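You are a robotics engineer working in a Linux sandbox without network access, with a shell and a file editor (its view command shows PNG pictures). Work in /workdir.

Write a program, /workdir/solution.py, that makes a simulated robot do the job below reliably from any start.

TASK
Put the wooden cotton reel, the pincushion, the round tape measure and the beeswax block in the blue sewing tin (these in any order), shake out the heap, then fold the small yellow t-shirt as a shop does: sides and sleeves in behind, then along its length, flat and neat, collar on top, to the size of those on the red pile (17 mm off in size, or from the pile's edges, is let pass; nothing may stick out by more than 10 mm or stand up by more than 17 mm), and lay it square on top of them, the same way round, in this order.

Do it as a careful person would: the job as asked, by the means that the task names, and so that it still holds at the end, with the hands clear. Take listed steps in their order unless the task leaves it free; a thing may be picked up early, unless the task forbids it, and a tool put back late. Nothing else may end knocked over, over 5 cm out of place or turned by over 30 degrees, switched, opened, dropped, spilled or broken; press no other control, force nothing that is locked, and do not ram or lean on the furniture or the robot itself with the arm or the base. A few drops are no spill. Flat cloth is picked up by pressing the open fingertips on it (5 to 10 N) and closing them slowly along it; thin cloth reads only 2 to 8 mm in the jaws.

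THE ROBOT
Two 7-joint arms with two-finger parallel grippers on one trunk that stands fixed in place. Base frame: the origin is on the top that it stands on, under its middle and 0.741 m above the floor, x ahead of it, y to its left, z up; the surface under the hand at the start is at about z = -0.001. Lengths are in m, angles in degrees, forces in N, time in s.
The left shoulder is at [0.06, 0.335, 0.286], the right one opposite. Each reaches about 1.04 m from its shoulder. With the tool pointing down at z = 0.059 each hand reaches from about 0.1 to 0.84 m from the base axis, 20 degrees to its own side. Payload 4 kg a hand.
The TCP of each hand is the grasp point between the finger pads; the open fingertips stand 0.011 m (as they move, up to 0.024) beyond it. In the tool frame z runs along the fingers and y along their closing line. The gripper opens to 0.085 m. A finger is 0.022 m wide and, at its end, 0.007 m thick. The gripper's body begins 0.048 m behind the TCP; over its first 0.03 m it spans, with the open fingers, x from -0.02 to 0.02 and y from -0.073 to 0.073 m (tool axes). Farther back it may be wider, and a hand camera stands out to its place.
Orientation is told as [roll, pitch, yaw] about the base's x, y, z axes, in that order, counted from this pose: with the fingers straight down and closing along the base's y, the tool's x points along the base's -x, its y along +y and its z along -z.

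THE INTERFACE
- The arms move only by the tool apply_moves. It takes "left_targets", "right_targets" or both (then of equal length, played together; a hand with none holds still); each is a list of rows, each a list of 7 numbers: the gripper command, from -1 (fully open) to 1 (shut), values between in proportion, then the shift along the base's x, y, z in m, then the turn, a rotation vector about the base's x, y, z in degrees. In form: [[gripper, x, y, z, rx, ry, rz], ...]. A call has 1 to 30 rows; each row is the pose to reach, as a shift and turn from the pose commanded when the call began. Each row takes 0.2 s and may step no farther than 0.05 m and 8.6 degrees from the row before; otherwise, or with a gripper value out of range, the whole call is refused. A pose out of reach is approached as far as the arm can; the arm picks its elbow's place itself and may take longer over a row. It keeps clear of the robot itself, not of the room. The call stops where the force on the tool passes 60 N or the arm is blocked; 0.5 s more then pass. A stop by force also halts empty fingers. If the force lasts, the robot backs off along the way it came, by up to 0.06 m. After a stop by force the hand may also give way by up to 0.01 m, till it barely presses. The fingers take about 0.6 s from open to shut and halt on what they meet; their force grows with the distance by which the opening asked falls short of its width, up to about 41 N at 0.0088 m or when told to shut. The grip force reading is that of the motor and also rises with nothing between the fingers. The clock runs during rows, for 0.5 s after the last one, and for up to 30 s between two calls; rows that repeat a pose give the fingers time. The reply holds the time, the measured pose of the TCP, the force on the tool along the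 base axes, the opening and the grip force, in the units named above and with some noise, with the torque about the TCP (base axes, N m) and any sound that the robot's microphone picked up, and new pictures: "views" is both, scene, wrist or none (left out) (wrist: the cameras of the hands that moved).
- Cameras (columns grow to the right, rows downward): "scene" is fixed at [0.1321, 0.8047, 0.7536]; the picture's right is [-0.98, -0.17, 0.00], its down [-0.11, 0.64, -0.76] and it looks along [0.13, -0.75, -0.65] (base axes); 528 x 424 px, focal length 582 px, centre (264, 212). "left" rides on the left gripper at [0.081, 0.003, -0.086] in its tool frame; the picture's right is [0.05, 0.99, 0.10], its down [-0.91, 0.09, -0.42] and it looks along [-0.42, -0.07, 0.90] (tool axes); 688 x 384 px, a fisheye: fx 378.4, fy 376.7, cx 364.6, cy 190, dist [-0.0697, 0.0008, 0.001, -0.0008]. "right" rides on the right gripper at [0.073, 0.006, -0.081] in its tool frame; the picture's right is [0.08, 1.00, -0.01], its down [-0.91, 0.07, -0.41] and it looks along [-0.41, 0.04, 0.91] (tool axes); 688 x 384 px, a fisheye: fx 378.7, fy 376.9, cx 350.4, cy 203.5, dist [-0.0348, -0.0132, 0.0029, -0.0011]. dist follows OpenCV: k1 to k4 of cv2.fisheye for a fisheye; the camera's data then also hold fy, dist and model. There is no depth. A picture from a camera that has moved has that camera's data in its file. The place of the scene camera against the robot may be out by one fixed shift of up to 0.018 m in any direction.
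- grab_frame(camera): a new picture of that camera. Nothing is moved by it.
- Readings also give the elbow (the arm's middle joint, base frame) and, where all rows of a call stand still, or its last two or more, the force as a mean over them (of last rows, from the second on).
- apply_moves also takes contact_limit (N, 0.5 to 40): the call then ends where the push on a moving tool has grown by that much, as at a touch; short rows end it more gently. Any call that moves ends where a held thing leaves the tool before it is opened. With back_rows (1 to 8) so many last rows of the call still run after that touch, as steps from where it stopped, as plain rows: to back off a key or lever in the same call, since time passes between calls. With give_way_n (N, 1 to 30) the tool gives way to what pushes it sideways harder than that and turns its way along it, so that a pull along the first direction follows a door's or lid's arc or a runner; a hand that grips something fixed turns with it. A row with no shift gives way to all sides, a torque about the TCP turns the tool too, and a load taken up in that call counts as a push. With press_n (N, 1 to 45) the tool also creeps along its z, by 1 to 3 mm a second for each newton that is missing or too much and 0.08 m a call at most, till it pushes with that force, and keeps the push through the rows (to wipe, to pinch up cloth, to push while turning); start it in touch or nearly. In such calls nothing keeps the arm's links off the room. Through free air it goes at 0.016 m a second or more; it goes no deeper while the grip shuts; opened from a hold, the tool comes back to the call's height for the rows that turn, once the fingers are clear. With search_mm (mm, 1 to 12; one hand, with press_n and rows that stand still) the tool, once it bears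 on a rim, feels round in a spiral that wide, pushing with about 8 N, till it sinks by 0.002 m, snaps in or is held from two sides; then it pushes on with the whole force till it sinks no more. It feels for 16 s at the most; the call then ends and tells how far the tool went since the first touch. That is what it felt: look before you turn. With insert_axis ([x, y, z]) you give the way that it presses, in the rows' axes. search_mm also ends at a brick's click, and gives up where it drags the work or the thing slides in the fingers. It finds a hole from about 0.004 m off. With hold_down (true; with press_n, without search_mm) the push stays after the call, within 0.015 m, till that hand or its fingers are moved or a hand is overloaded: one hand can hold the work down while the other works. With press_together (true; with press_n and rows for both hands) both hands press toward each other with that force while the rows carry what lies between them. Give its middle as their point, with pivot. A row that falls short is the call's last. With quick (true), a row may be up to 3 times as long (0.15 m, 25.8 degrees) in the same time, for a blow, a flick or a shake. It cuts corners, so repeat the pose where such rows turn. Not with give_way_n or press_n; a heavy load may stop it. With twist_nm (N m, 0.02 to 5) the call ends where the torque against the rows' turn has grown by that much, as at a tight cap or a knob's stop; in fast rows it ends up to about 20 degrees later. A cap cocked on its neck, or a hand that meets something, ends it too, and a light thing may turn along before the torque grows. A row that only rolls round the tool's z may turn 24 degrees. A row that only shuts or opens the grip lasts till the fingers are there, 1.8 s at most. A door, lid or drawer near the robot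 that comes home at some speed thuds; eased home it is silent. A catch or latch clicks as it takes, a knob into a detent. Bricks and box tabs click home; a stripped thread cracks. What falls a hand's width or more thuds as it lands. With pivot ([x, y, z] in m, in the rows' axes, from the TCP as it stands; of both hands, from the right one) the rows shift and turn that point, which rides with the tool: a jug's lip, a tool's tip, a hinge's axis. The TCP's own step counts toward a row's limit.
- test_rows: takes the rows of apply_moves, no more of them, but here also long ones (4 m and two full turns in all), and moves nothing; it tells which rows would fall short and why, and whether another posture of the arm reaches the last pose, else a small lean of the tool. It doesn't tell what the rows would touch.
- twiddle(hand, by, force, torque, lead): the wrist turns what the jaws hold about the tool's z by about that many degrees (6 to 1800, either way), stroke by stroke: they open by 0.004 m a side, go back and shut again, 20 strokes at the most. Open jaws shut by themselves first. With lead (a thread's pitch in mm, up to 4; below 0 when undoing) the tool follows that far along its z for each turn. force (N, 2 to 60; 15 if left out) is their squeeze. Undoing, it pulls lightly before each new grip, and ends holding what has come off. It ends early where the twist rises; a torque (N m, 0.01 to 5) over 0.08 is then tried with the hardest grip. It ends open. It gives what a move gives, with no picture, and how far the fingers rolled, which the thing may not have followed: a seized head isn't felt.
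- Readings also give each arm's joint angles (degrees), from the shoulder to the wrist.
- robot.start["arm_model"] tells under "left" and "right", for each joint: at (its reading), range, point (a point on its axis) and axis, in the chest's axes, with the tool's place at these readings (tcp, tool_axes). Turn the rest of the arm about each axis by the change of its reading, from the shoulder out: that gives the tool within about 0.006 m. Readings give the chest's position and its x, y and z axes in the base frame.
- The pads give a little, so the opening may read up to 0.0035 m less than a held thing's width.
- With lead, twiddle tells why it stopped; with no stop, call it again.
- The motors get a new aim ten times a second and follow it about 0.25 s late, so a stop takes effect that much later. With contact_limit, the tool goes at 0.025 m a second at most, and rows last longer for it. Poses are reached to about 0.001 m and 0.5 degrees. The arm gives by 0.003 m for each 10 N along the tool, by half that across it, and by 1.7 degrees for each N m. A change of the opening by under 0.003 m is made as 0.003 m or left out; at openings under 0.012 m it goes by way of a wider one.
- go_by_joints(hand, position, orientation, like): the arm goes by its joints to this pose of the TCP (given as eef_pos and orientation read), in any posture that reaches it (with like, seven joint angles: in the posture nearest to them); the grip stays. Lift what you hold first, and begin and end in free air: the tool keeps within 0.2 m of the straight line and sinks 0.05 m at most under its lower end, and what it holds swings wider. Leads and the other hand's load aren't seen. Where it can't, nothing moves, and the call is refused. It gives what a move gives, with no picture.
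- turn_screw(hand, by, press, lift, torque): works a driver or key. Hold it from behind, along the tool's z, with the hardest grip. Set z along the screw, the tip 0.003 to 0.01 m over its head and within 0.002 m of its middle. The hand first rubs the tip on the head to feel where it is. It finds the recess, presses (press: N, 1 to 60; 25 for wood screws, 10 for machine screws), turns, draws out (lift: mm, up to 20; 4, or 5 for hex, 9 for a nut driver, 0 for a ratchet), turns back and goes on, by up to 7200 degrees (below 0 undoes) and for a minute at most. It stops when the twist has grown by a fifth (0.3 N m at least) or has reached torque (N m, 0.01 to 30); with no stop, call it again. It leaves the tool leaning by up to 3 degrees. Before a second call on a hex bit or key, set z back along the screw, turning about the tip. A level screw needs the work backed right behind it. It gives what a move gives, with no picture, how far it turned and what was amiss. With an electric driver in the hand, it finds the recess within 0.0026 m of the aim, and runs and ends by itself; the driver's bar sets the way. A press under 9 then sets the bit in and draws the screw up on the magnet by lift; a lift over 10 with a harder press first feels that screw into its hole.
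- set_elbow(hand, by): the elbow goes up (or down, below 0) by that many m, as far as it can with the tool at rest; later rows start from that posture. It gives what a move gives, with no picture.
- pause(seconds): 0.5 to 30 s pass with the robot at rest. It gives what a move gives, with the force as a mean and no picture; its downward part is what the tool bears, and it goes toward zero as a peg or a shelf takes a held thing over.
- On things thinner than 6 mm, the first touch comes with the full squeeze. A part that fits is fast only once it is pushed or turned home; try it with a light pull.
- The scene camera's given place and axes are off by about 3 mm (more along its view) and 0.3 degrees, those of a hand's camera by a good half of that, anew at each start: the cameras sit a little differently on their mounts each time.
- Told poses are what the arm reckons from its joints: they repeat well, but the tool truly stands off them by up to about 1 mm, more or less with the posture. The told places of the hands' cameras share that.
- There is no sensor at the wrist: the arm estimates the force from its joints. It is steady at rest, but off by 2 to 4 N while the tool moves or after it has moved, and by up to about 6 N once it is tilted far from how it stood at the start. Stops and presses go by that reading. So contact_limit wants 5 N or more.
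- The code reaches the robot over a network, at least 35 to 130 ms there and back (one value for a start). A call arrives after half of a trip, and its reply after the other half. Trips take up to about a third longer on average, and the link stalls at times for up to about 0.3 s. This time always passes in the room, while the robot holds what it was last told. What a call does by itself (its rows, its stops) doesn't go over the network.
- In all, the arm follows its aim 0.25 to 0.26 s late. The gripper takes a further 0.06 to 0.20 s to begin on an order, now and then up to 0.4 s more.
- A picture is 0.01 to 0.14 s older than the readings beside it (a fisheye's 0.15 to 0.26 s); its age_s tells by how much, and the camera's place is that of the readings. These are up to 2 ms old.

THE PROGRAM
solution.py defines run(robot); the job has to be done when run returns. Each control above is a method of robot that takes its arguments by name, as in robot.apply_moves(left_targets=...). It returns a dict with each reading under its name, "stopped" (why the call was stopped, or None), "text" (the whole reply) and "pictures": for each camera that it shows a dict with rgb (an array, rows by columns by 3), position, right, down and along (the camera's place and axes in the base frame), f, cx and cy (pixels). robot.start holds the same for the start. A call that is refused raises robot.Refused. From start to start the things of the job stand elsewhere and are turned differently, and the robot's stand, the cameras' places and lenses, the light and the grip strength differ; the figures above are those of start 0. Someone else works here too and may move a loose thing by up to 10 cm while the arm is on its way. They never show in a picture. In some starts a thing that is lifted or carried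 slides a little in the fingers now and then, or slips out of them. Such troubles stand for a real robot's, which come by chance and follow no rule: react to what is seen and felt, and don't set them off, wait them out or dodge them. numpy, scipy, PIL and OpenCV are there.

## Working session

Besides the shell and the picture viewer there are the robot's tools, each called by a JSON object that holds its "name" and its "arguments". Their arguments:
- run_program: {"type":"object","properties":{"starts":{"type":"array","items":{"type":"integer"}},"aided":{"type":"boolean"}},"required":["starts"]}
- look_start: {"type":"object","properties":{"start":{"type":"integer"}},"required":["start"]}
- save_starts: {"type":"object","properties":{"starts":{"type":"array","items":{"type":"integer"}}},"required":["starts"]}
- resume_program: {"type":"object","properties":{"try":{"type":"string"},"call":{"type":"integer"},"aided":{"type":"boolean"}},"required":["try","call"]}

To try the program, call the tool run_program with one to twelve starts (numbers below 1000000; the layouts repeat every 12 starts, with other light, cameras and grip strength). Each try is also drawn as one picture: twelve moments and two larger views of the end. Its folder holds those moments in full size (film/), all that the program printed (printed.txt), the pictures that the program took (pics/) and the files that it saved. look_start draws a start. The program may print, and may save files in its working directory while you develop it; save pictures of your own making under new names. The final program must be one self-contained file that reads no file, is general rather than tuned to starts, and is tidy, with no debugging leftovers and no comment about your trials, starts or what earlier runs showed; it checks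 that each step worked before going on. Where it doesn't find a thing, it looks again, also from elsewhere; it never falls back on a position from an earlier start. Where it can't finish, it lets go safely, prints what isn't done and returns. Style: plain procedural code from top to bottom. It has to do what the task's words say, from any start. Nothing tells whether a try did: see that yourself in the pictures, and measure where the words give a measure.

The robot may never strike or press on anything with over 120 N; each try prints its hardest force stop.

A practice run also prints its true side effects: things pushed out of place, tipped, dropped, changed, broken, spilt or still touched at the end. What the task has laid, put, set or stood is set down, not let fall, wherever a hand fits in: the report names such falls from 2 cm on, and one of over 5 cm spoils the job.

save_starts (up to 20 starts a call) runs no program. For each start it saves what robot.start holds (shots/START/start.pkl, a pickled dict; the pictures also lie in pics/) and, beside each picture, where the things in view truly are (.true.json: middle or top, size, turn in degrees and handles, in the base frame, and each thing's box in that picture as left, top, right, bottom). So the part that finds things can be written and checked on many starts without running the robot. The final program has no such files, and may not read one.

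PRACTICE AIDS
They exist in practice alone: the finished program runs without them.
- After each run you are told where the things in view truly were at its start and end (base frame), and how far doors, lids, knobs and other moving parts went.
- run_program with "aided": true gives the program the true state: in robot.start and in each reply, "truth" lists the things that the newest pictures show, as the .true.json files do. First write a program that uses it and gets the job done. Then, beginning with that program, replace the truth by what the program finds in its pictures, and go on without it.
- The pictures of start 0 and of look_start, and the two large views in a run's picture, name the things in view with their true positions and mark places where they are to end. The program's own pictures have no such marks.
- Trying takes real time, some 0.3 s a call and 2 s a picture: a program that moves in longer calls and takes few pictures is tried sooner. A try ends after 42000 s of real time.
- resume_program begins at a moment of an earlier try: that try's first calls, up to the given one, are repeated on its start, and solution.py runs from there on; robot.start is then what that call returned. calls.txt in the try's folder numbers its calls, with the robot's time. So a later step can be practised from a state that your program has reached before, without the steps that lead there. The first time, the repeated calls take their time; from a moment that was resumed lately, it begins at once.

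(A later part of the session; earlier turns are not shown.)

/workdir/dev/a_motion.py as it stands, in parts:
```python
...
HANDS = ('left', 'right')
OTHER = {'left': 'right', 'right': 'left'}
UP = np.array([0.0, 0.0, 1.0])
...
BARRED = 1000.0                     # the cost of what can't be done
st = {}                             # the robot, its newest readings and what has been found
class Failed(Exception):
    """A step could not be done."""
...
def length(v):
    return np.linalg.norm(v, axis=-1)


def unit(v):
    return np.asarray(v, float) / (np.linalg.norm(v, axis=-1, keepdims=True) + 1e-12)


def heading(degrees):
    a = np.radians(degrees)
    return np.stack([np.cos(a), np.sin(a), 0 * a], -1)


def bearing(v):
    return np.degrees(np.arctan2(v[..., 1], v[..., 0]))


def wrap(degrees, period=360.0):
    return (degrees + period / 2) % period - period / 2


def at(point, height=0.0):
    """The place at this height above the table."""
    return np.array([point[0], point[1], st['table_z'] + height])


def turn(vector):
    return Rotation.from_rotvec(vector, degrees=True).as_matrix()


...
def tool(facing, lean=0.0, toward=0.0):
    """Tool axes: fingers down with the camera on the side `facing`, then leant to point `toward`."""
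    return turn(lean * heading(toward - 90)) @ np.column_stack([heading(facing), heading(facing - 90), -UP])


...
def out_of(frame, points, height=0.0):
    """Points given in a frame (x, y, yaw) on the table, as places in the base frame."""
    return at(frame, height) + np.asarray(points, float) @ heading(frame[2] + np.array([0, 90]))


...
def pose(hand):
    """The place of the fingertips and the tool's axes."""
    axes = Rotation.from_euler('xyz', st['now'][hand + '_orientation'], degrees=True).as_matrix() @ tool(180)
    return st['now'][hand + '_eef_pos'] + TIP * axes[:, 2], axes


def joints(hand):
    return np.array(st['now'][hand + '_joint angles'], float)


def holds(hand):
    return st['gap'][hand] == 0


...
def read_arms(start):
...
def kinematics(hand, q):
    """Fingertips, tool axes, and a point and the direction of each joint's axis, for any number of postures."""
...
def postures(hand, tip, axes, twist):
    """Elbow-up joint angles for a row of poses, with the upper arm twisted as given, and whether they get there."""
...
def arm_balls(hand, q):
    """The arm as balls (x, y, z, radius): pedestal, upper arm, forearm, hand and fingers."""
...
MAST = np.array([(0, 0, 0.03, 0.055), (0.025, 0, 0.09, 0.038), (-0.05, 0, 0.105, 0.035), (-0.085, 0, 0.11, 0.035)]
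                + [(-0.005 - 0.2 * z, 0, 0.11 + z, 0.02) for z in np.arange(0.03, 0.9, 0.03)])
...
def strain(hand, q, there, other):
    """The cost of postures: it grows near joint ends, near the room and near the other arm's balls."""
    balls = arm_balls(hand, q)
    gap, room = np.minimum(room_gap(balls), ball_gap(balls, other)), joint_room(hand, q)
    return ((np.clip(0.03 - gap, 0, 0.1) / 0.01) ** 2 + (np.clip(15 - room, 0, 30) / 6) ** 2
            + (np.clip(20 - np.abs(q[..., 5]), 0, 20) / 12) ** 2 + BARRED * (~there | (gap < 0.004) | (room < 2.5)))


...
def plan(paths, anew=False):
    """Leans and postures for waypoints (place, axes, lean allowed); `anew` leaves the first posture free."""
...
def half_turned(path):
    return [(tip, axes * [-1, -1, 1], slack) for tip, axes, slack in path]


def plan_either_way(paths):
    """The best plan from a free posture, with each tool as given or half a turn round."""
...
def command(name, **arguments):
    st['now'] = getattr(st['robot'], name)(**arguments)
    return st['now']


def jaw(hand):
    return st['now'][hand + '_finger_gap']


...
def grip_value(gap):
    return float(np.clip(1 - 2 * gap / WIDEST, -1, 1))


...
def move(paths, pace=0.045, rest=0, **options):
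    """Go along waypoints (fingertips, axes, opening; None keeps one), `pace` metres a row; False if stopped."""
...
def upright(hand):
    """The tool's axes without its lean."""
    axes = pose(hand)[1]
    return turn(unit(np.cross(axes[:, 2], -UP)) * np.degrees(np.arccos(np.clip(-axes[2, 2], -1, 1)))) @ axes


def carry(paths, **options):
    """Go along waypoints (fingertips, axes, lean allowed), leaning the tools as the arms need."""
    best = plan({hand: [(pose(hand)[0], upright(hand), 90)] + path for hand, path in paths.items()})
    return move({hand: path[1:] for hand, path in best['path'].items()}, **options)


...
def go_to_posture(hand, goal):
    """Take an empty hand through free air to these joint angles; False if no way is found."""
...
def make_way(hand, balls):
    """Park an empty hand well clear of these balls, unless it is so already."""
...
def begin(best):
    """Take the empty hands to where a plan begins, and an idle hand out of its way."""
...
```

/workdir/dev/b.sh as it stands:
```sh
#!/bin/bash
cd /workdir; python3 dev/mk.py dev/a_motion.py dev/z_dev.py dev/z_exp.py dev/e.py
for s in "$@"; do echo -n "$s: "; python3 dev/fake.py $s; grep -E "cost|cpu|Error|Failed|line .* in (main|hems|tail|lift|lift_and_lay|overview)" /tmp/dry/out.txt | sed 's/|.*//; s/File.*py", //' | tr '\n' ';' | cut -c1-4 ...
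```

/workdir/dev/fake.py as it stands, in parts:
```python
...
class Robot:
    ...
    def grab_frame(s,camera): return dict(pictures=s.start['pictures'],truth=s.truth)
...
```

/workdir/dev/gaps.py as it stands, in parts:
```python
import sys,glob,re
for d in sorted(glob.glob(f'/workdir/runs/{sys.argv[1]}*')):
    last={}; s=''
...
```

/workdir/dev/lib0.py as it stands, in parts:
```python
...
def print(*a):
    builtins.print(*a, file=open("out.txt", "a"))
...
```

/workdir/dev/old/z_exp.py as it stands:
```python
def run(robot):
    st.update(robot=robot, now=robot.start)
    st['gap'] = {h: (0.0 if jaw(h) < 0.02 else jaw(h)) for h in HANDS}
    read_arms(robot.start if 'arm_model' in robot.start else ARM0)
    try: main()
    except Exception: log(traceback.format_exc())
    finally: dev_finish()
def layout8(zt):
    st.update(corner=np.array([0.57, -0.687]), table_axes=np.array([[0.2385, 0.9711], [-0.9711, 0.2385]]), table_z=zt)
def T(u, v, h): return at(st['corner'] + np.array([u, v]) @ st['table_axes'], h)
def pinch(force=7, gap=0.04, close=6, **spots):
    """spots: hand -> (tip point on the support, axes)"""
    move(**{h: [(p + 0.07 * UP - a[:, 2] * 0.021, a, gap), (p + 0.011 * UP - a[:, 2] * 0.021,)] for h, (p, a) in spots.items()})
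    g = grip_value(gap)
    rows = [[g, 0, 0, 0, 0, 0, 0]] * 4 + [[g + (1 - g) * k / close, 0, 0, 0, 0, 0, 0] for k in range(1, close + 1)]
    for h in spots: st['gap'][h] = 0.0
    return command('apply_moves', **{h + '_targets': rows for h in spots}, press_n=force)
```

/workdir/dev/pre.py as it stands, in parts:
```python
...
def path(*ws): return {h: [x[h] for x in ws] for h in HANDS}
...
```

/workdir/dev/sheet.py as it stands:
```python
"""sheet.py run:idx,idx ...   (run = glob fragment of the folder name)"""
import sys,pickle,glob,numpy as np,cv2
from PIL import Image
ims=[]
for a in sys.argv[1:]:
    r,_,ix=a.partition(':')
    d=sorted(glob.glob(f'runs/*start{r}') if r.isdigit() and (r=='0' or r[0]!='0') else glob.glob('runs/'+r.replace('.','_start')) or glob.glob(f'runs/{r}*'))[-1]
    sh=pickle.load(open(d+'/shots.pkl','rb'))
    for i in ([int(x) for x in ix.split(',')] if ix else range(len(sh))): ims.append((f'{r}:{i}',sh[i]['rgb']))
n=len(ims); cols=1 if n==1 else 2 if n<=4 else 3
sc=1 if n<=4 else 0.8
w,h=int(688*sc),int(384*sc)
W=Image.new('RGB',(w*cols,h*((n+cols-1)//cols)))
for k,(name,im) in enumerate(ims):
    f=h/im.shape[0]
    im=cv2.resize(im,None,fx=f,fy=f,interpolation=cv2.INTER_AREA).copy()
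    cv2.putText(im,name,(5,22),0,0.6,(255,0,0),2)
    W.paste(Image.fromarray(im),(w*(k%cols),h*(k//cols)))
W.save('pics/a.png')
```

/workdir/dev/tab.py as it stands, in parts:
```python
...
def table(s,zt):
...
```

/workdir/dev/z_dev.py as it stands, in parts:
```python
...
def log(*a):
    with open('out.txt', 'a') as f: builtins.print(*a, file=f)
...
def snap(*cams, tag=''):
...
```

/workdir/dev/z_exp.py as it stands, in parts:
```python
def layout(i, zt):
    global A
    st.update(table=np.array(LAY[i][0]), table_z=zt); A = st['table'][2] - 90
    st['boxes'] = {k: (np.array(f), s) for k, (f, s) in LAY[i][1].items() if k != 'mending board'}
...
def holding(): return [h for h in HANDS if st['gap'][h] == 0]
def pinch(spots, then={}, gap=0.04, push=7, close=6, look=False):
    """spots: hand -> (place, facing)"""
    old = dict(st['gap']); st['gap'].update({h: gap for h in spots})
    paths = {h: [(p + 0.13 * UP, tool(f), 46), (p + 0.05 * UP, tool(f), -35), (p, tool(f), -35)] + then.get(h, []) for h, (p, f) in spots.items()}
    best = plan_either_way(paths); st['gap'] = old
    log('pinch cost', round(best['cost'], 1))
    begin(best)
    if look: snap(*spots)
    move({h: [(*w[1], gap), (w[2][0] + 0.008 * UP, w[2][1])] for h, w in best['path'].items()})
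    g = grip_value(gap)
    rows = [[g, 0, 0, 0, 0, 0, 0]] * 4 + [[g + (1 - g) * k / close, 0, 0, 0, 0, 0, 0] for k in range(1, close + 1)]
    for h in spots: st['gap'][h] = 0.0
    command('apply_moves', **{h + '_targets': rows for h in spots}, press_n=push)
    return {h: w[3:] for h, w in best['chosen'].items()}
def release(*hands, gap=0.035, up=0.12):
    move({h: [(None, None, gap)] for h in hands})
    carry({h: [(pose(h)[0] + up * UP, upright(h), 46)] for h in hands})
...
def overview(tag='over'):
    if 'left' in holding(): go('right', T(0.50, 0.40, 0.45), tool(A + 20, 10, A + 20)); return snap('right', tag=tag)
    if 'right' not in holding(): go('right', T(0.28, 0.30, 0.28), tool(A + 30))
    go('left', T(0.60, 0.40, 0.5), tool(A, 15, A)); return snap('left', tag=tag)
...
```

View /workdir/pics/a.png

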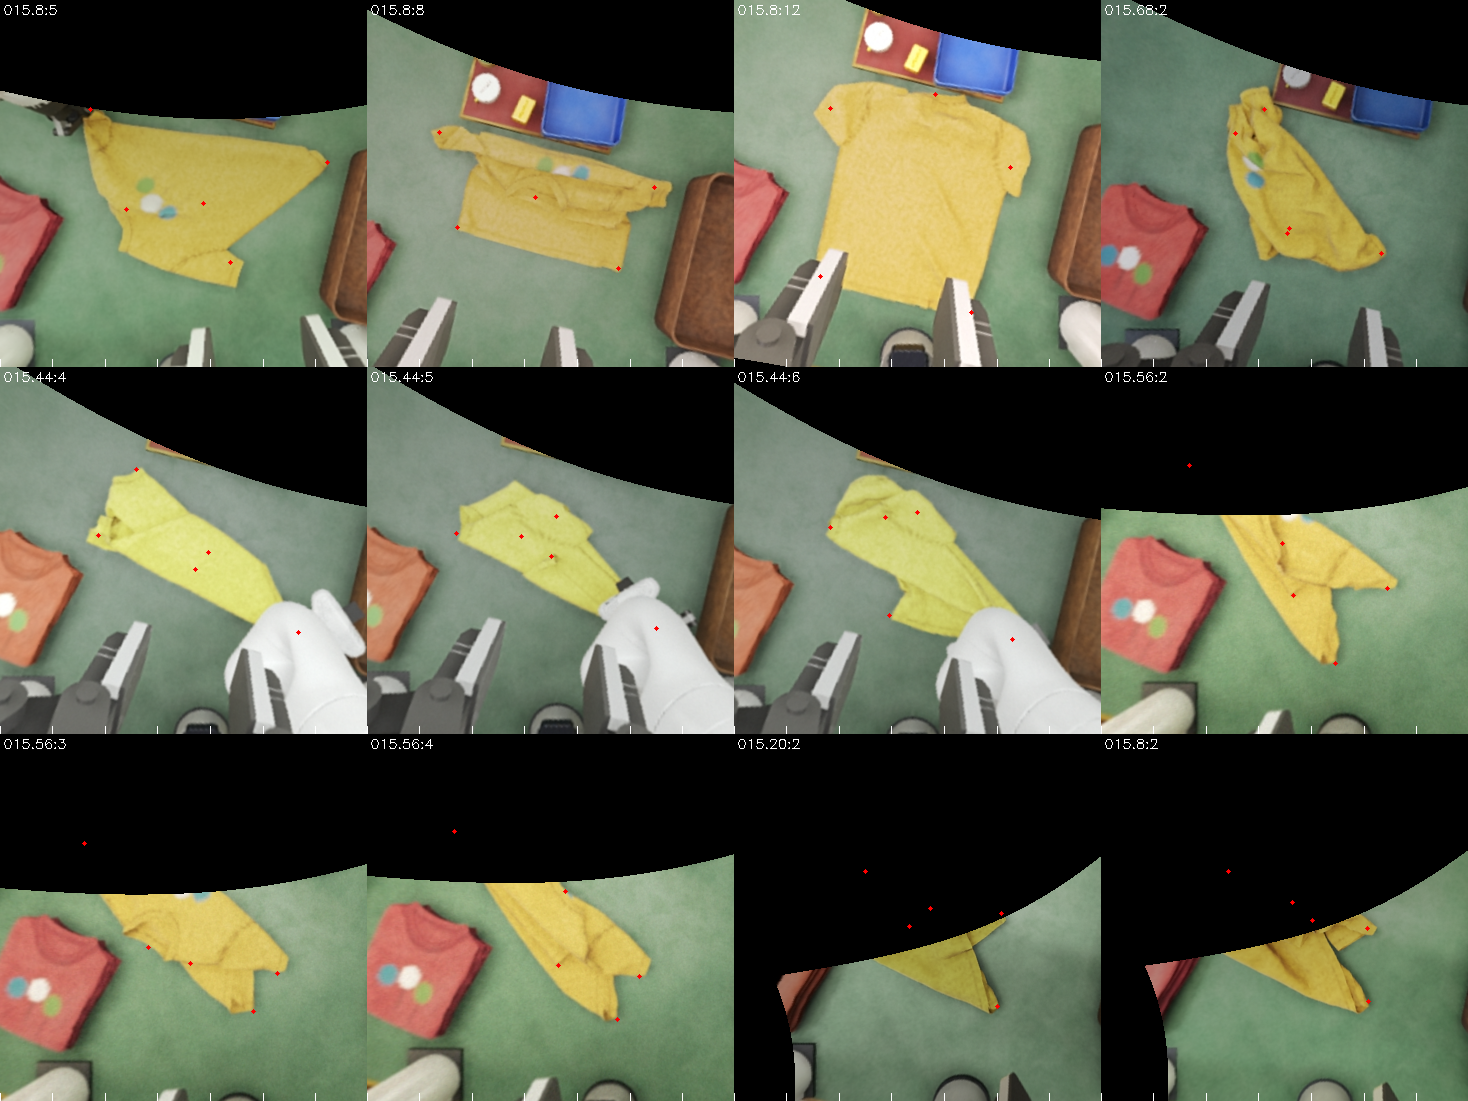

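```bash
cd /workdir; python3 dev/sheet.py 015.8:6,9,10,11 015.92:9,10 015.32:3,4,6; grep -E "^\[(4[2-4])\]" runs/015_start92/out.txt runs/015_start8/out.txt | cut -c1-330; grep '!!' runs/015_start92/out.txt
```

```text
runs/015_start92/out.txt:[42] apply 10s t 122.3 +2.1 | l [0.33  0.182 0.006] lean 8 gap 0.0256 F [-0.9, 1.7, 0.5] q [40, 34, 5, 129, 12, 22, -130] | r [ 0.29  -0.133  0.006] lean 8 gap 0.0265 F [1.9, -0.6, -2.0] q [46, 34, 0, 127, 10, 26, 28]
runs/015_start92/out.txt:[43] apply 52s t 126.7 +4.4 | l [0.329 0.183 0.002] lean 8 gap 0.0 F [-0.9, 0.4, 6.6] q [39, 34, 4, 129, 12, 21, -130] | r [ 0.291 -0.133  0.002] lean 8 gap 0.0036 F [2.6, 0.1, 9.5] q [46, 35, 0, 127, 11, 25, 28]
runs/015_start92/out.txt:[44] apply 24s t 128.0 +1.3 | l [0.35  0.158 0.092] lean 8 gap 0.0 F [0.1, 1.2, -2.2] q [42, 20, 5, 125, 11, 34, -128] | r [ 0.303 -0.144  0.093] lean 8 gap 0.0032 F [2.0, -1.1, -1.1] q [47, 19, 2, 126, 12, 37, 26]
runs/015_start8/out.txt:[42] apply 4s t 110.5 +1.6 | l [0.337 0.111 0.007] lean 0 gap 0.0395 F [0.0, 2.8, 2.0] q [40, 34, 2, 124, -3, 22, -111] | r [ 0.259 -0.195  0.009] lean 16 gap 0.0408 F [-1.5, 2.3, 0.2] q [46, 34, 2, 131, 14, 29, 18]
runs/015_start8/out.txt:[43] apply 85s t 118.7 +8.2 | l [0.338 0.111 0.002] lean 0 gap 0.0016 F [1.0, 1.7, 7.0] q [39, 35, 2, 124, -3, 21, -111] | r [ 0.259 -0.196  0.005] lean 16 gap 0.0057 F [0.1, 0.5, 7.5] q [47, 35, 2, 131, 15, 28, 18]
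runs/015_start8/out.txt:[44] apply 31s t 122.1 +3.4 | l [0.422 0.096 0.468] lean 16 gap 0.0016 F [0.1, 2.7, -1.1] q [41, 6, 4, 68, 6, 91, -112] | r [ 0.358 -0.172  0.468] lean 16 gap 0.0021 F [-0.7, 1.4, -0.3] q [35, -3, -5, 78, 13, 96, 38]
    !! stopped in row 3 (left hand): the held thing left the tool; the commanded pose is now the measured one
```

View /workdir/pics/a.png

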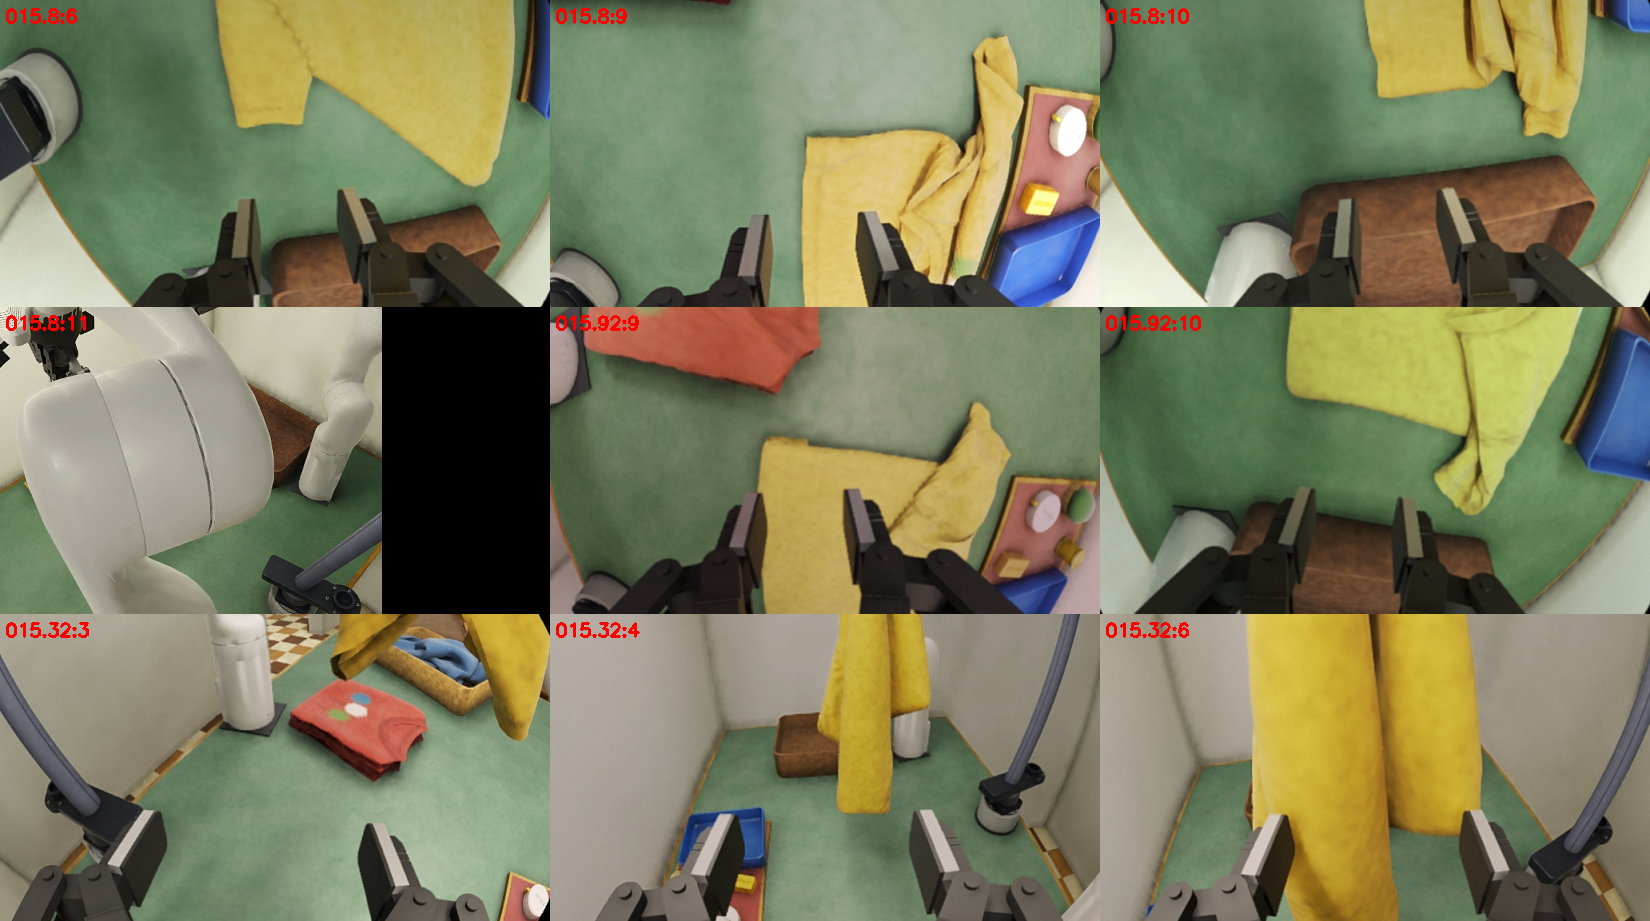

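```bash
cd /workdir; cat > dev/b_vision.py <<'E'


# ---------------------------------------------------------------- pictures

CELL = 0.002                        # a pixel of the map of the table
MAP_CORNER = np.array([-0.45, -1.1])
MAP_SHAPE = (700, 1100)


def project(picture, points):
    """Where points of the base frame lie in a hand camera's picture."""
    offset = np.asarray(points) - picture['position']
    x, y, z = offset @ picture['right'], offset @ picture['down'], offset @ picture['along']
    radius = np.hypot(x, y) + 1e-9
    angle = np.minimum(np.arctan2(radius, z), 1.35)
    scale = angle * np.polyval([*picture['dist'][::-1], 1], angle * angle) / radius
    return np.stack([picture['cx'] + picture['f'] * x * scale, picture['cy'] + picture['fy'] * y * scale], -1)


def rays(picture, pixels):
    """The directions in which a hand camera sees these pixels."""
    flat = (np.asarray(pixels, float) - [picture['cx'], picture['cy']]) / [picture['f'], picture['fy']]
    angle = length(flat)
    for _ in range(8):
        angle = length(flat) / np.polyval([*picture['dist'][::-1], 1], angle * angle)
    across = unit(flat) @ np.array([picture['right'], picture['down']])
    return across * np.sin(angle)[..., None] + np.cos(angle)[..., None] * picture['along']


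def on_level(picture, pixels, height):
    """Where these pixels lie if they are at this height above the table."""
    directions = rays(picture, pixels)
    return picture['position'] + directions * (st['table_z'] + height - picture['position'][2]) / np.minimum(directions[..., 2:], -0.01)


def robot_in(picture, hand):
    """The pixels that the robot's own parts hide."""
    hidden = np.zeros(picture['rgb'].shape[:2], np.uint8)
    tip, axes = pose(hand)
    half = jaw(hand) / 2
    for side in (-1, 1):
        finger = [(x, side * y, z) for x in (-0.014, 0.014) for y, z in
                  ((half - 0.002, 0.002), (half + 0.01, 0.002), (half - 0.002, -0.055), (half + 0.024, -0.05))]
        knuckle = [(x, side * y, z) for x in (-0.022, 0.022) for y, z in
                   ((half - 0.002, -0.04), (half + 0.022, -0.04), (0, -0.1), (half + 0.035, -0.1))]
        for part in (finger, knuckle):
            cv2.fillConvexPoly(hidden, cv2.convexHull(project(picture, tip + part @ axes.T).astype(np.int32)), 1)
    links = [arm_balls(hand, joints(hand))[:12], arm_balls(OTHER[hand], joints(OTHER[hand]))]
    balls = np.vstack([MAST, *links, *((link[1:] + link[:-1]) / 2 for link in links)])
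    sight = unit(balls[:, :3] - picture['position'])
    across = unit(np.cross(sight, [0.3, 0.5, 0.8]))
    rings = heading(np.arange(0, 360, 30))[:, :2] @ np.stack([across, np.cross(sight, across)], 1)
    for ring in project(picture, balls[:, None, :3] + rings * (balls[:, None, 3:] + 0.008))[sight @ picture['along'] > 0.2]:
        cv2.fillConvexPoly(hidden, ring.astype(np.int32), 1)
    return hidden > 0


def look(hand):
    """A new picture from a hand's camera."""
    picture = dict(st['robot'].grab_frame(camera=hand)['pictures'][hand])
    picture['hidden'] = robot_in(picture, hand)
    return picture


def colours(picture):
    return np.moveaxis(cv2.GaussianBlur(picture['rgb'].astype(np.float32), (0, 0), 0.8) + 1, -1, 0)


def yellowness(picture):
    red, green, blue = colours(picture)
    return (np.minimum(red, green) - blue) / (np.maximum(red, green) + 40)


def sample(picture, values, points):
    """The values that a picture has at a grid of points, and how well it shows each of them."""
    pixels = project(picture, points).astype(np.float32)
    clear = cv2.distanceTransform(np.pad(~picture['hidden'][1:-1, 1:-1], 1).astype(np.uint8), cv2.DIST_L2, 3)
    steep = np.clip(unit(picture['position'] - points)[..., 2], 0, 1)
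    weight = cv2.remap(np.clip((clear - 1) / 10, 0, 1), pixels, None, cv2.INTER_LINEAR) * steep ** 6
    return cv2.remap(values.astype(np.float32), pixels, None, cv2.INTER_LINEAR), weight


def from_above(pictures, measure, frame, reach, height):
    """A map round a frame of what `measure` finds in the pictures, and where the map is known."""
    steps = np.arange(-reach, reach + CELL / 2, CELL)
    points = out_of(frame, np.stack(np.meshgrid(steps, steps, indexing='ij'), -1), height)
    values, weights = np.moveaxis([sample(picture, measure(picture), points) for picture in pictures], 1, 0)
    return (values * weights).sum(0) / (weights.sum(0) + 1e-9), weights.sum(0) > 1e-4
E
sed -i '/^MAP_CORNER/d; /^MAP_SHAPE/d' dev/b_vision.py
cat > dev/off.py <<'E'
"""offline access to the solution's functions"""
import sys,pickle,glob,os,json
from PIL import Image
for _f in ('a_motion','b_vision','c_room','d_things','e_cloth'):
    if os.path.exists(f'/workdir/dev/{_f}.py'): exec(compile(open(f'/workdir/dev/{_f}.py').read(),f'/workdir/dev/{_f}.py','exec'))
np.set_printoptions(precision=3,suppress=True,linewidth=200)
_s=pickle.load(open('/workdir/shots/0/start.pkl','rb')); read_arms(_s)
def folder(r): return sorted(glob.glob('/workdir/runs/'+r.replace('.','_start')) or glob.glob(f'/workdir/runs/{r}*'))[-1]
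def load(r):
    d=folder(r); s=pickle.load(open(d+'/st.pkl','rb')); s.pop('arm',None); st.update(s)
    sh=pickle.load(open(d+'/shots.pkl','rb'))
    for p in sh:
        if p['cam']!='scene' and 'hidden' not in p:
            use(p); p['hidden']=robot_in(p,p['cam'])
    return sh
def use(p):
    st['now']=p['reading']; st['gap']=p.get('gap') or {h:jaw(h) for h in HANDS}
def tiles(ims,cols=None,names=None):
    ims=[np.ascontiguousarray(i if i.ndim==3 else np.dstack([i]*3)).astype(np.uint8) for i in ims]
    for i,n in zip(ims,names or []): cv2.putText(i,str(n),(3,14),0,0.45,(255,255,255),1)
    cols=cols or min(len(ims),max(1,1600//ims[0].shape[1]))
    while len(ims)%cols: ims.append(0*ims[0])
    Image.fromarray(np.vstack([np.hstack(ims[k:k+cols]) for k in range(0,len(ims),cols)])).save('/workdir/pics/a.png')
def rgb_map(ps,frame,reach,h):
    return np.dstack([from_above(ps,lambda p:p['rgb'][...,i],frame,reach,h)[0] for i in range(3)]).astype(np.uint8)
E
cat > /tmp/t.py <<'E'
exec(open('/workdir/dev/off.py').read())
ims=[]
for r,ix in (('012',[6,7]),('015.8',[12]),('015.20',[5])):
    sh=load(r); ps=[sh[i] for i in ix if sh[i]['cam']!='scene']
    fr=np.array([0.25,-0.03,-18.]) if r=='012' else np.array([0.32,0,-13.])
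    im=rgb_map(ps,fr,0.3,0.004); y,k=from_above(ps,yellowness,fr,0.3,0.004)
    c=max(cv2.findContours((y>0.22).astype(np.uint8),0,1)[0],key=len)
    print(r,(cv2.approxPolyDP(c,2,True)[:,0,::-1]*2-300).tolist())
    im=cv2.drawContours(np.ascontiguousarray(im),[c],0,(255,0,0),1)
    ims.append(cv2.resize(im[::-1,::-1],None,fx=1.7,fy=1.7))
tiles(ims)
E
python3 /tmp/t.py
```

```text
012 [[-210, -152], [-202, -158], [-154, -154], [-16, -174], [16, -214], [128, -172], [166, -102], [188, -78], [178, -50], [186, 0], [154, 0], [150, 8], [148, 148], [128, 182], [102, 202], [80, 210], [72, 188], [48, 194], [34, 190], [28, 152], [22, 148], [-128, 162], [-198, 156], [-200, 140], [-212, 124], [-206, -10], [-196, -20], [-188, -56], [-196, -78], [-210, -90]]
015.8 [[-216, -86], [-108, -92], [-104, -152], [-124, -172], [22, -178], [30, -184], [26, -198], [34, -208], [70, -206], [92, -212], [148, -190], [170, -126], [178, -74], [188, -66], [196, -68], [192, -132], [202, -136], [196, -56], [186, -42], [184, -8], [172, 36], [180, 52], [180, 104], [156, 174], [146, 184], [96, 206], [42, 144], [-120, 142], [-102, 126], [-106, 62], [-214, 64]]
015.20 [[46, -184], [72, -174], [98, -184], [114, -178], [142, -180], [130, 160], [164, 178], [162, 194], [172, 222], [156, 240], [126, 224], [64, 210], [-14, 176], [-62, 138], [-78, 118], [-102, 106], [-104, -40], [-98, -116], [-82, -120], [-64, -108], [-36, -106]]
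```

View /workdir/pics/a.png

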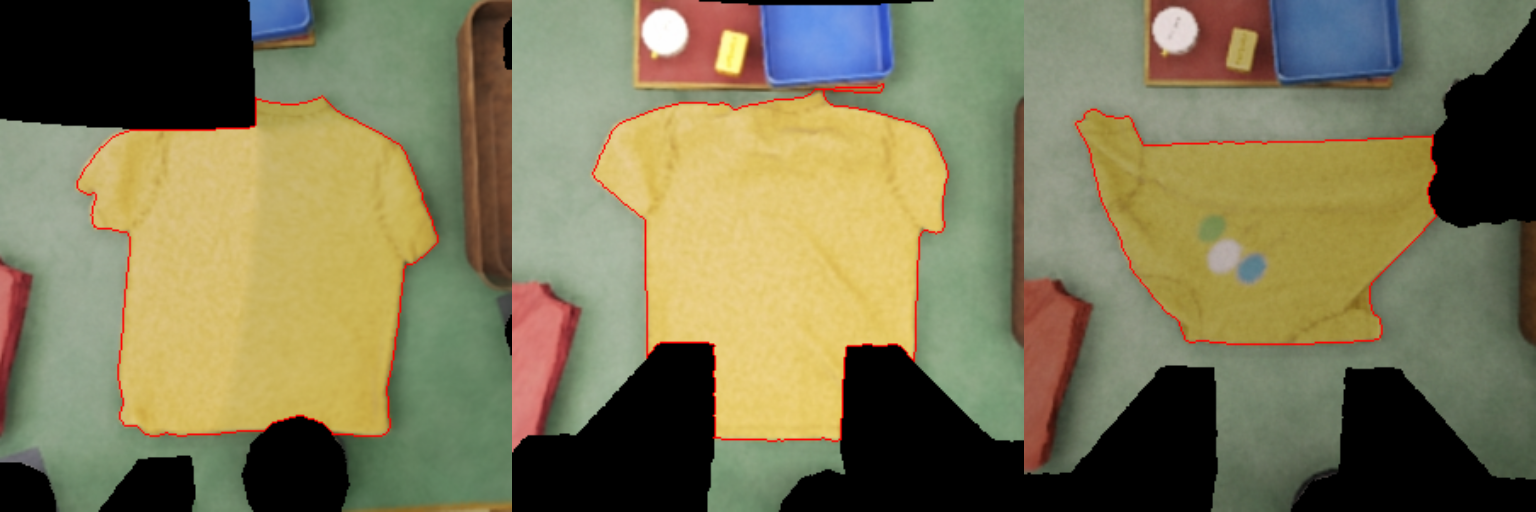

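```bash
cd /workdir; cp dev/e.py dev/old/e015.py; python3 - <<'E'
s=open('dev/z_exp.py').read()
a=s.index('def pinch'); b=s.index('def release')
s=s[:a]+'''def pinch(spots, then={}, gap=0.04, push=7, close=6, look=False, sweep=1.0):
    """spots: hand -> (place of the inner finger, bearing outward)"""
    old = dict(st['gap']); st['gap'].update({h: gap for h in spots})
    paths = {}
    for h, (p, out) in spots.items():
        c = p + sweep * gap / 2 * heading(out); a = tool(out + 90)
        paths[h] = [(c + 0.13 * UP, a, 46), (c + 0.05 * UP, a, -35), (c, a, -35)] + then.get(h, [])
    best = plan_either_way(paths); st['gap'] = old
    log('pinch cost', round(best['cost'], 1))
    begin(best)
    if look: snap(*spots)
    move({h: [(*w[1], gap), (w[2][0] + 0.008 * UP, w[2][1])] for h, w in best['path'].items()})
    rows = {h + '_targets': [[grip_value(gap * (1 - f)), *(-f * sweep * gap / 2 * heading(out)), 0, 0, 0] for f in np.r_[0, 0, 0, np.linspace(0, 1, close + 1)]] for h, (p, out) in spots.items()}
    for h in spots: st['gap'][h] = 0.0
    command('apply_moves', **rows, press_n=push)
    return {h: w[3:] for h, w in best['chosen'].items()}
'''+s[b:]
open('dev/z_exp.py','w').write(s)
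E
cat > dev/e.py <<'E'
def arc(start, out, reach, short, lean=35, end=0.014, slack=35):
    """start: the held place; reach: its distance from the fold line."""
    line = start - reach * heading(out)
    return [(at(line + (reach - short * t / 180) * np.cos(np.radians(t)) * heading(out), 0.003 + (end - 0.003) * t / 180 + (reach - short * t / 180) * 0.85 * np.sin(np.radians(t))),
             tool(out + 90, lean * max(0, t - 60) / 120, out), slack) for t in (30, 60, 90, 120, 150, 180)]
def let_go(hands, out, gap=0.025):
    move({h: [(None, None, gap), (pose(h)[0] - 0.03 * heading(out) + 0.02 * UP,)] for h in hands}, pace=0.02)
    carry({h: [(pose(h)[0] + 0.1 * UP, pose(h)[1], 46)] for h in hands})
def main():
    layout(8, 0.0); t = st['boxes'].pop('blue sewing tin'); st['boxes']['tin'] = (t[0] + 0.15 * heading(A), t[1])
    S = np.array([0.0503, 0.0349, -21.0])
    for side, deep, hem, sleeve, hh, sh in ((-1, 0.025, 0.156, 0.181, 'left', 'right'), (1, 0.018, 0.160, 0.205, 'right', 'left')):
        out = S[2] + 90 * side
        spots = {hh: (out_of(S, (0.04, side * (hem - deep))), out), sh: (out_of(S, (0.285 if side < 0 else 0.30, side * (sleeve - deep))), out)}
        then = pinch(spots, {h: arc(spots[h][0], out, y - deep - 0.0945, 0.004) for h, y in ((hh, hem), (sh, sleeve))})
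        snap(*HANDS)
        carry({h: p[:3] for h, p in then.items()}, pace=0.03); snap(*HANDS)
        carry({h: p[3:] for h, p in then.items()}, pace=0.03); snap(*HANDS)
        let_go(HANDS, out)
        overview()
E
sed -i 's/dev\/a_motion.py dev\/z_dev/dev\/a_motion.py dev\/b_vision.py dev\/z_dev/; s/python3 dev\/fake.py $s;/python3 dev\/fake.py ${s\/\/,\/ } | cut -c1-80;/' dev/b.sh; dev/b.sh 8,012_start8,7; cut -c1-200 /tmp/dry/out.txt | sed 's/F \[[^]]*\]//g' | grep -v snap | head -30
```

```text
8,012_start8,7: 
pinch cost 1035.8;  line 620, in main;    raise Failed('the arms do not reach');Failed: the arms do not reach;

pinch cost 1035.8
Traceback (most recent call last):
  File "/workdir/solution.py", line 560, in run
    try: main()
         ~~~~^^
  File "/workdir/solution.py", line 620, in main
    then = pinch(spots, {h: arc(spots[h][0], out, y - deep - 0.0945, 0.004) for h, y in ((hh, hem), (sh, sleeve))})
  File "/workdir/solution.py", line 580, in pinch
    begin(best)
    ~~~~~^^^^^^
  File "/workdir/solution.py", line 422, in begin
    raise Failed('the arms do not reach')
Failed: the arms do not reach

real total 0
```

```bash
cd /workdir; cat >> dev/b_vision.py <<'E'


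def read_cameras(start):
    """Each hand camera's data in its tool's frame, counted from the fingertips."""
    st['camera'] = {}
    for hand in HANDS:
        picture, (tip, axes) = start['pictures'][hand], pose(hand)
        st['camera'][hand] = dict(picture, position=(picture['position'] - tip) @ axes,
                                  **{key: picture[key] @ axes for key in ('right', 'down', 'along')})


def in_sight(hand, q, points):
    """For each posture, which points the camera would see above the fingers and past the other arm and the mast."""
    camera, (tip, axes, _, _) = st['camera'][hand], kinematics(hand, q)
    pixels = project(camera, (points - tip[:, None]) @ axes)
    lowest = project(camera, [0.014, 0, 0])[1] - 6
    framed = (pixels > 8).all(-1) & (pixels < [camera['rgb'].shape[1] - 8, lowest]).all(-1)
    eye = (tip + axes @ camera['position'])[:, None]
    balls = np.vstack([MAST, arm_balls(OTHER[hand], joints(OTHER[hand])), arm_balls(hand, joints(hand))[:5]])
    to_balls, sight = balls[:, :3] - eye, points - eye
    along = np.clip(unit(sight) @ np.swapaxes(to_balls, 1, 2), 0, length(sight)[..., None])
    return framed & ((to_balls ** 2).sum(-1)[:, None] - along ** 2 > (balls[:, 3] + 0.012) ** 2).all(-1), sight


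def view(points, heights=(0.42, 0.52, 0.6), most=3):
    """Pictures by the empty hands that together show these points from above."""
    pictures, wanted = [], np.ones(len(points), bool)
    while len(pictures) < most and wanted.mean() > 0.02:
        middle, choices = points[wanted].mean(0), []
        aside = np.vstack([np.zeros(3), *(far * heading(np.arange(0, 360, 45)) for far in (0.1, 0.22))])
        eyes = np.array([at(middle + shift, height) for shift in aside for height in heights for _ in range(12)])
        for hand in (hand for hand in HANDS if not holds(hand)):
            camera = st['camera'][hand]
            axes = np.tile([tool(facing) for facing in st['table'][2] + np.arange(0, 360, 30)], (len(eyes) // 12, 1, 1))
            swing = np.cross(axes @ rays(camera, [camera['cx'], 0.68 * camera['cy']]), unit(middle - eyes))
            axes = turn(unit(swing) * np.degrees(np.arcsin(length(swing)))[:, None]) @ axes
            q, there = postures(hand, eyes - axes @ camera['position'], axes, 0)
            cost = strain(hand, q, there, arm_balls(OTHER[hand], joints(OTHER[hand]))) + np.abs(q - joints(hand)).max(1) / 60
            q, cost = np.vstack([joints(hand), q[cost < BARRED]]), np.r_[-1, cost[cost < BARRED]]
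            seen, sight = in_sight(hand, q, points)
            cost += 40 * (1 - seen * np.abs(unit(sight)[..., 2]))[:, wanted].mean(1) + 10 * length(sight).mean(1)
            choices.append((cost.min(), hand, q[cost.argmin()], seen[cost.argmin()]))
        _, hand, q, seen = min(choices)
        if pictures and not (seen & wanted).any():
            break
        if np.abs(q - joints(hand)).max() > 1:
            go_to_posture(hand, q)
        pictures.append(look(hand))
        wanted &= ~seen
    return pictures


def patch(frame, low, high, height=0.0):
    """A grid of places that covers a rectangle given in a frame."""
    return out_of(frame, np.reshape(np.stack(np.meshgrid(*np.linspace(low, high, 8).T), -1), (-1, 2)), height)


def disc(radius):
    return cv2.getStructuringElement(cv2.MORPH_ELLIPSE, (2 * radius + 1, 2 * radius + 1))


def outline_of(mask):
    """The outline of a map's largest blob, anticlockwise from above, in the map's frame; None if there is none."""
    contours, _ = cv2.findContours(mask.astype(np.uint8), cv2.RETR_EXTERNAL, cv2.CHAIN_APPROX_NONE)
    if not contours:
        return None
    return (max(contours, key=cv2.contourArea)[:, 0, ::-1] - (len(mask) - 1) / 2) * CELL


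def area(outline):
    return cv2.contourArea(outline.astype(np.float32))


def filled(outline, reach):
    mask = np.zeros((int(2 * reach / CELL + 1.5),) * 2, np.uint8)
    return cv2.fillPoly(mask, [np.round((np.asarray(outline)[:, ::-1] + reach) / CELL).astype(np.int32)], 1) > 0


def overlap(first, second):
    """The share that two outlines have in common."""
    first, second = filled(first, 0.4), filled(second, 0.4)
    return (first & second).sum() / max((first | second).sum(), 1)
E
cat > dev/e_cloth.py <<'E'


# ---------------------------------------------------------------- handling cloth

SIDE = {'left': 1, 'right': -1}
DIAGONAL = 0.455                    # from a held sleeve to the held far corner of the hem
SHIRT_LENGTH, SHIRT_WIDTH = 0.405, 0.32


def see_cloth(frame, points, height=0.004, **options):
    """The outline of the yellow cloth in a frame, from new pictures of these points."""
    st['pictures'] = view(points, **options)
    yellow, _ = from_above(st['pictures'], yellowness, frame, 0.4, height)
    outline = outline_of(cv2.morphologyEx((yellow > 0.22).astype(np.uint8), cv2.MORPH_OPEN, disc(3)))
    if outline is None or area(outline) < 0.002:
        raise Failed('the yellow shirt is not to be seen')
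    return outline


def walk(outline, index, distance):
    """The place on an outline that lies this far on from one of its points, and the way out there."""
    smooth = ndimage.gaussian_filter1d(np.roll(outline, -index, 0), 3, axis=0, mode='wrap')
    run = np.cumsum(length(np.diff(smooth, axis=0, prepend=smooth[:1])))
    k = np.abs(run - distance % run[-1]).argmin()
    along = unit(smooth[(k + 10) % len(smooth)] - smooth[k - 10])
    return smooth[k], np.array([along[1], -along[0]])


def pinch(spots, then, gap=0.04, sweep=1.0):
    """Pinch up cloth at spots (place, bearing of the outer finger) and give the waypoints `then` to suit the grips.

    With a sweep of 1 the inner finger stays at the place while the outer one comes to it.
    """
    paths = {}
    for hand, (place, out) in spots.items():
        middle, axes = place + sweep * gap / 2 * heading(out), tool(out + 90)
        paths[hand] = [(middle + 0.13 * UP, axes, 46), (middle + 0.05 * UP, axes, -35), (middle, axes, -35)] + then.get(hand, [])
    gaps, st['gap'] = st['gap'], dict(st['gap'], **dict.fromkeys(spots, gap))
    best, st['gap'] = plan_either_way(paths), gaps
    begin(best)
    move({hand: [(*path[1], gap), (path[2][0] + 0.008 * UP, path[2][1])] for hand, path in best['path'].items()})
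    rows = {hand + '_targets': [[grip_value(gap * (1 - part)), *(-part * sweep * gap / 2 * heading(out)), 0, 0, 0]
                                for part in np.r_[0, 0, 0, np.linspace(0, 1, 7)]] for hand, (_, out) in spots.items()}
    command('apply_moves', **rows, press_n=7)
    st['gap'].update(dict.fromkeys(spots, 0.0))
    return {hand: path[3:] for hand, path in best['chosen'].items()}


def bear(paths, **options):
    """Carry cloth along waypoints."""
    if not carry(paths, **options):
        raise Failed('the cloth left a hand')


def let_go(hands, gap=0.035):
    move({hand: [(None, None, gap)] for hand in hands})
    carry({hand: [(pose(hand)[0] + 0.12 * UP, upright(hand), 46)] for hand in hands})


def square_to(hand, facing):
    """Upright tool axes with the camera along this line, on the side that the wrist turns to more easily."""
    now = bearing(upright(hand)[:, 0])
    turns = wrap(facing - now, 180) + np.array([0, 180, -180])
    return tool(now + turns[(np.abs(turns) + 3 * np.maximum(np.abs(joints(hand)[6] + ROLL * turns) - 120, 0)).argmin()])


ROLL = 1


def abreast(width, stations, axes, sides=SIDE):
    """Waypoints for both hands side by side over the folding place: (forward, height, lean allowed) each."""
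    return {hand: [(out_of(st['place'], (x, sides[hand] * width / 2), height), axes[hand], slack) for x, height, slack in stations]
            for hand in HANDS}


def shake():
    here = {hand: pose(hand)[0] for hand in HANDS}
    swing = 0.035 * heading(st['place'][2])
    if not move({hand: [(p + f * swing,) for f in (1, 1, -1, -1, 1, 1, 0)] for hand, p in here.items()}, pace=0.1, rest=3, quick=True):
        raise Failed('the cloth left a hand')


def take_tail(hand):
    """Let the shirt hang from a hand, lay its lowest part on the table and take its tip with the other hand."""
    place, side, axes = st['place'], SIDE[hand], upright(hand)
    path = [(pose(hand)[0] + 0.1 * UP, axes, 46), (out_of(place, (-0.07, -0.1 * side), 0.57), axes, 86)]
    path += [(out_of(place, (-0.08, -0.12 * side), 0.52), axes, 86), (out_of(place, (0.06, 0.24 * side), 0.24), axes, 60)]
    make_way(OTHER[hand], arm_balls(hand, plan({hand: path}, True)['q'][hand]).reshape(-1, 4))
    bear({hand: path[:2]}, rest=2)
    bear({hand: path[2:]})
    frame = np.r_[path[3][0][:2], bearing(path[2][0] - path[3][0])]
    frame[:2] = out_of(frame, (0.3, 0))[:2]
    outline = see_cloth(frame, patch(frame, (-0.06, -0.13), (0.14, 0.13)), heights=(0.33, 0.42), most=2)
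    held = np.array([-0.3, 0])
    tip = outline[length(outline - held).argmax()]
    near = outline[length(outline - tip) < 0.05]
    spot = tip + 0.03 * unit(near.mean(0) - tip)
    pinch({OTHER[hand]: (out_of(frame, spot), frame[2] + bearing(tip - spot) + 90)}, {}, sweep=0)


def lay_across():
    """Stretch the shirt between the hands, shake it, lay it down and give its outline."""
    axes = {hand: upright(hand) for hand in HANDS}
    bear({hand: [(pose(hand)[0] + 0.06 * UP, axes[hand], 46)] + path for hand, path in abreast(DIAGONAL, [(-0.03, 0.38, 60)], axes).items()})
    shake()
    bear(abreast(DIAGONAL - 0.01, [(-0.13, 0.3, 60), (0.15, 0.012, 35)], axes))
    let_go(HANDS)
    return see_cloth(st['place'], patch(st['place'], (-0.17, -0.2), (0.12, 0.2)), most=2)


def lay_by_shoulders(outline, side):
    """Take the shoulders of a shirt that lies across with its held sleeve on this side, and lay it open."""
    place = st['place']
    corner = (outline @ [-0.8, 0.6 * side]).argmax()
    spots = {}
    for hand in HANDS:
        point, out = walk(outline, corner, -side * (0.175 if SIDE[hand] == side else -0.065))
        spots[hand] = (out_of(place, point - 0.035 * out), place[2] + bearing(out))
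    axes = {hand: tool(place[2] + 90) for hand in HANDS}
    then = abreast(0.2, [(-0.05, 0.2, 60), (-0.1, 0.43, 60), (-0.22, 0.385, 60), (-0.12, 0.3, 60), (0.15, 0.03, 46), (0.165, 0.01, 35)], axes)
    for hand in HANDS:
        if abs(wrap(spots[hand][1] - place[2] - 20 * side)) > 90:
            then[hand] = half_turned(then[hand])
    then = pinch(spots, then)
    bear({hand: path[:2] for hand, path in then.items()}, rest=2)
    bear({hand: path[2:] for hand, path in then.items()})
    let_go(HANDS)
    return see_cloth(place, patch(place, (-0.21, -0.22), (0.22, 0.22)))
E
cat > /tmp/t.py <<'E'
exec(open('/workdir/dev/off.py').read())
sh=load('015.20'); p=sh[5]; use(p)
fr=np.array([0.32,0,-13.]); y,k=from_above([p],yellowness,fr,0.4,0.004); o=outline_of(y>0.22)
print(cv2.contourArea(o.astype(np.float32),True))
c=(o@[-.8,.6]).argmax(); print(o[c],walk(o,c,-0.175),walk(o,c,0.065))
q=joints('left'); a=kinematics('left',q)[1]; q[6]+=10; b=kinematics('left',q)[1]; print(bearing(a[:,0]),bearing(b[:,0]))
E
python3 /tmp/t.py
```

```text
0.07989200098066766
[-0.1   0.11] (array([0.05 , 0.203]), array([-0.429,  0.903])) (array([-0.104,  0.044]), array([-1.   ,  0.028]))
-13.781723948486622 -24.11838561174055
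```

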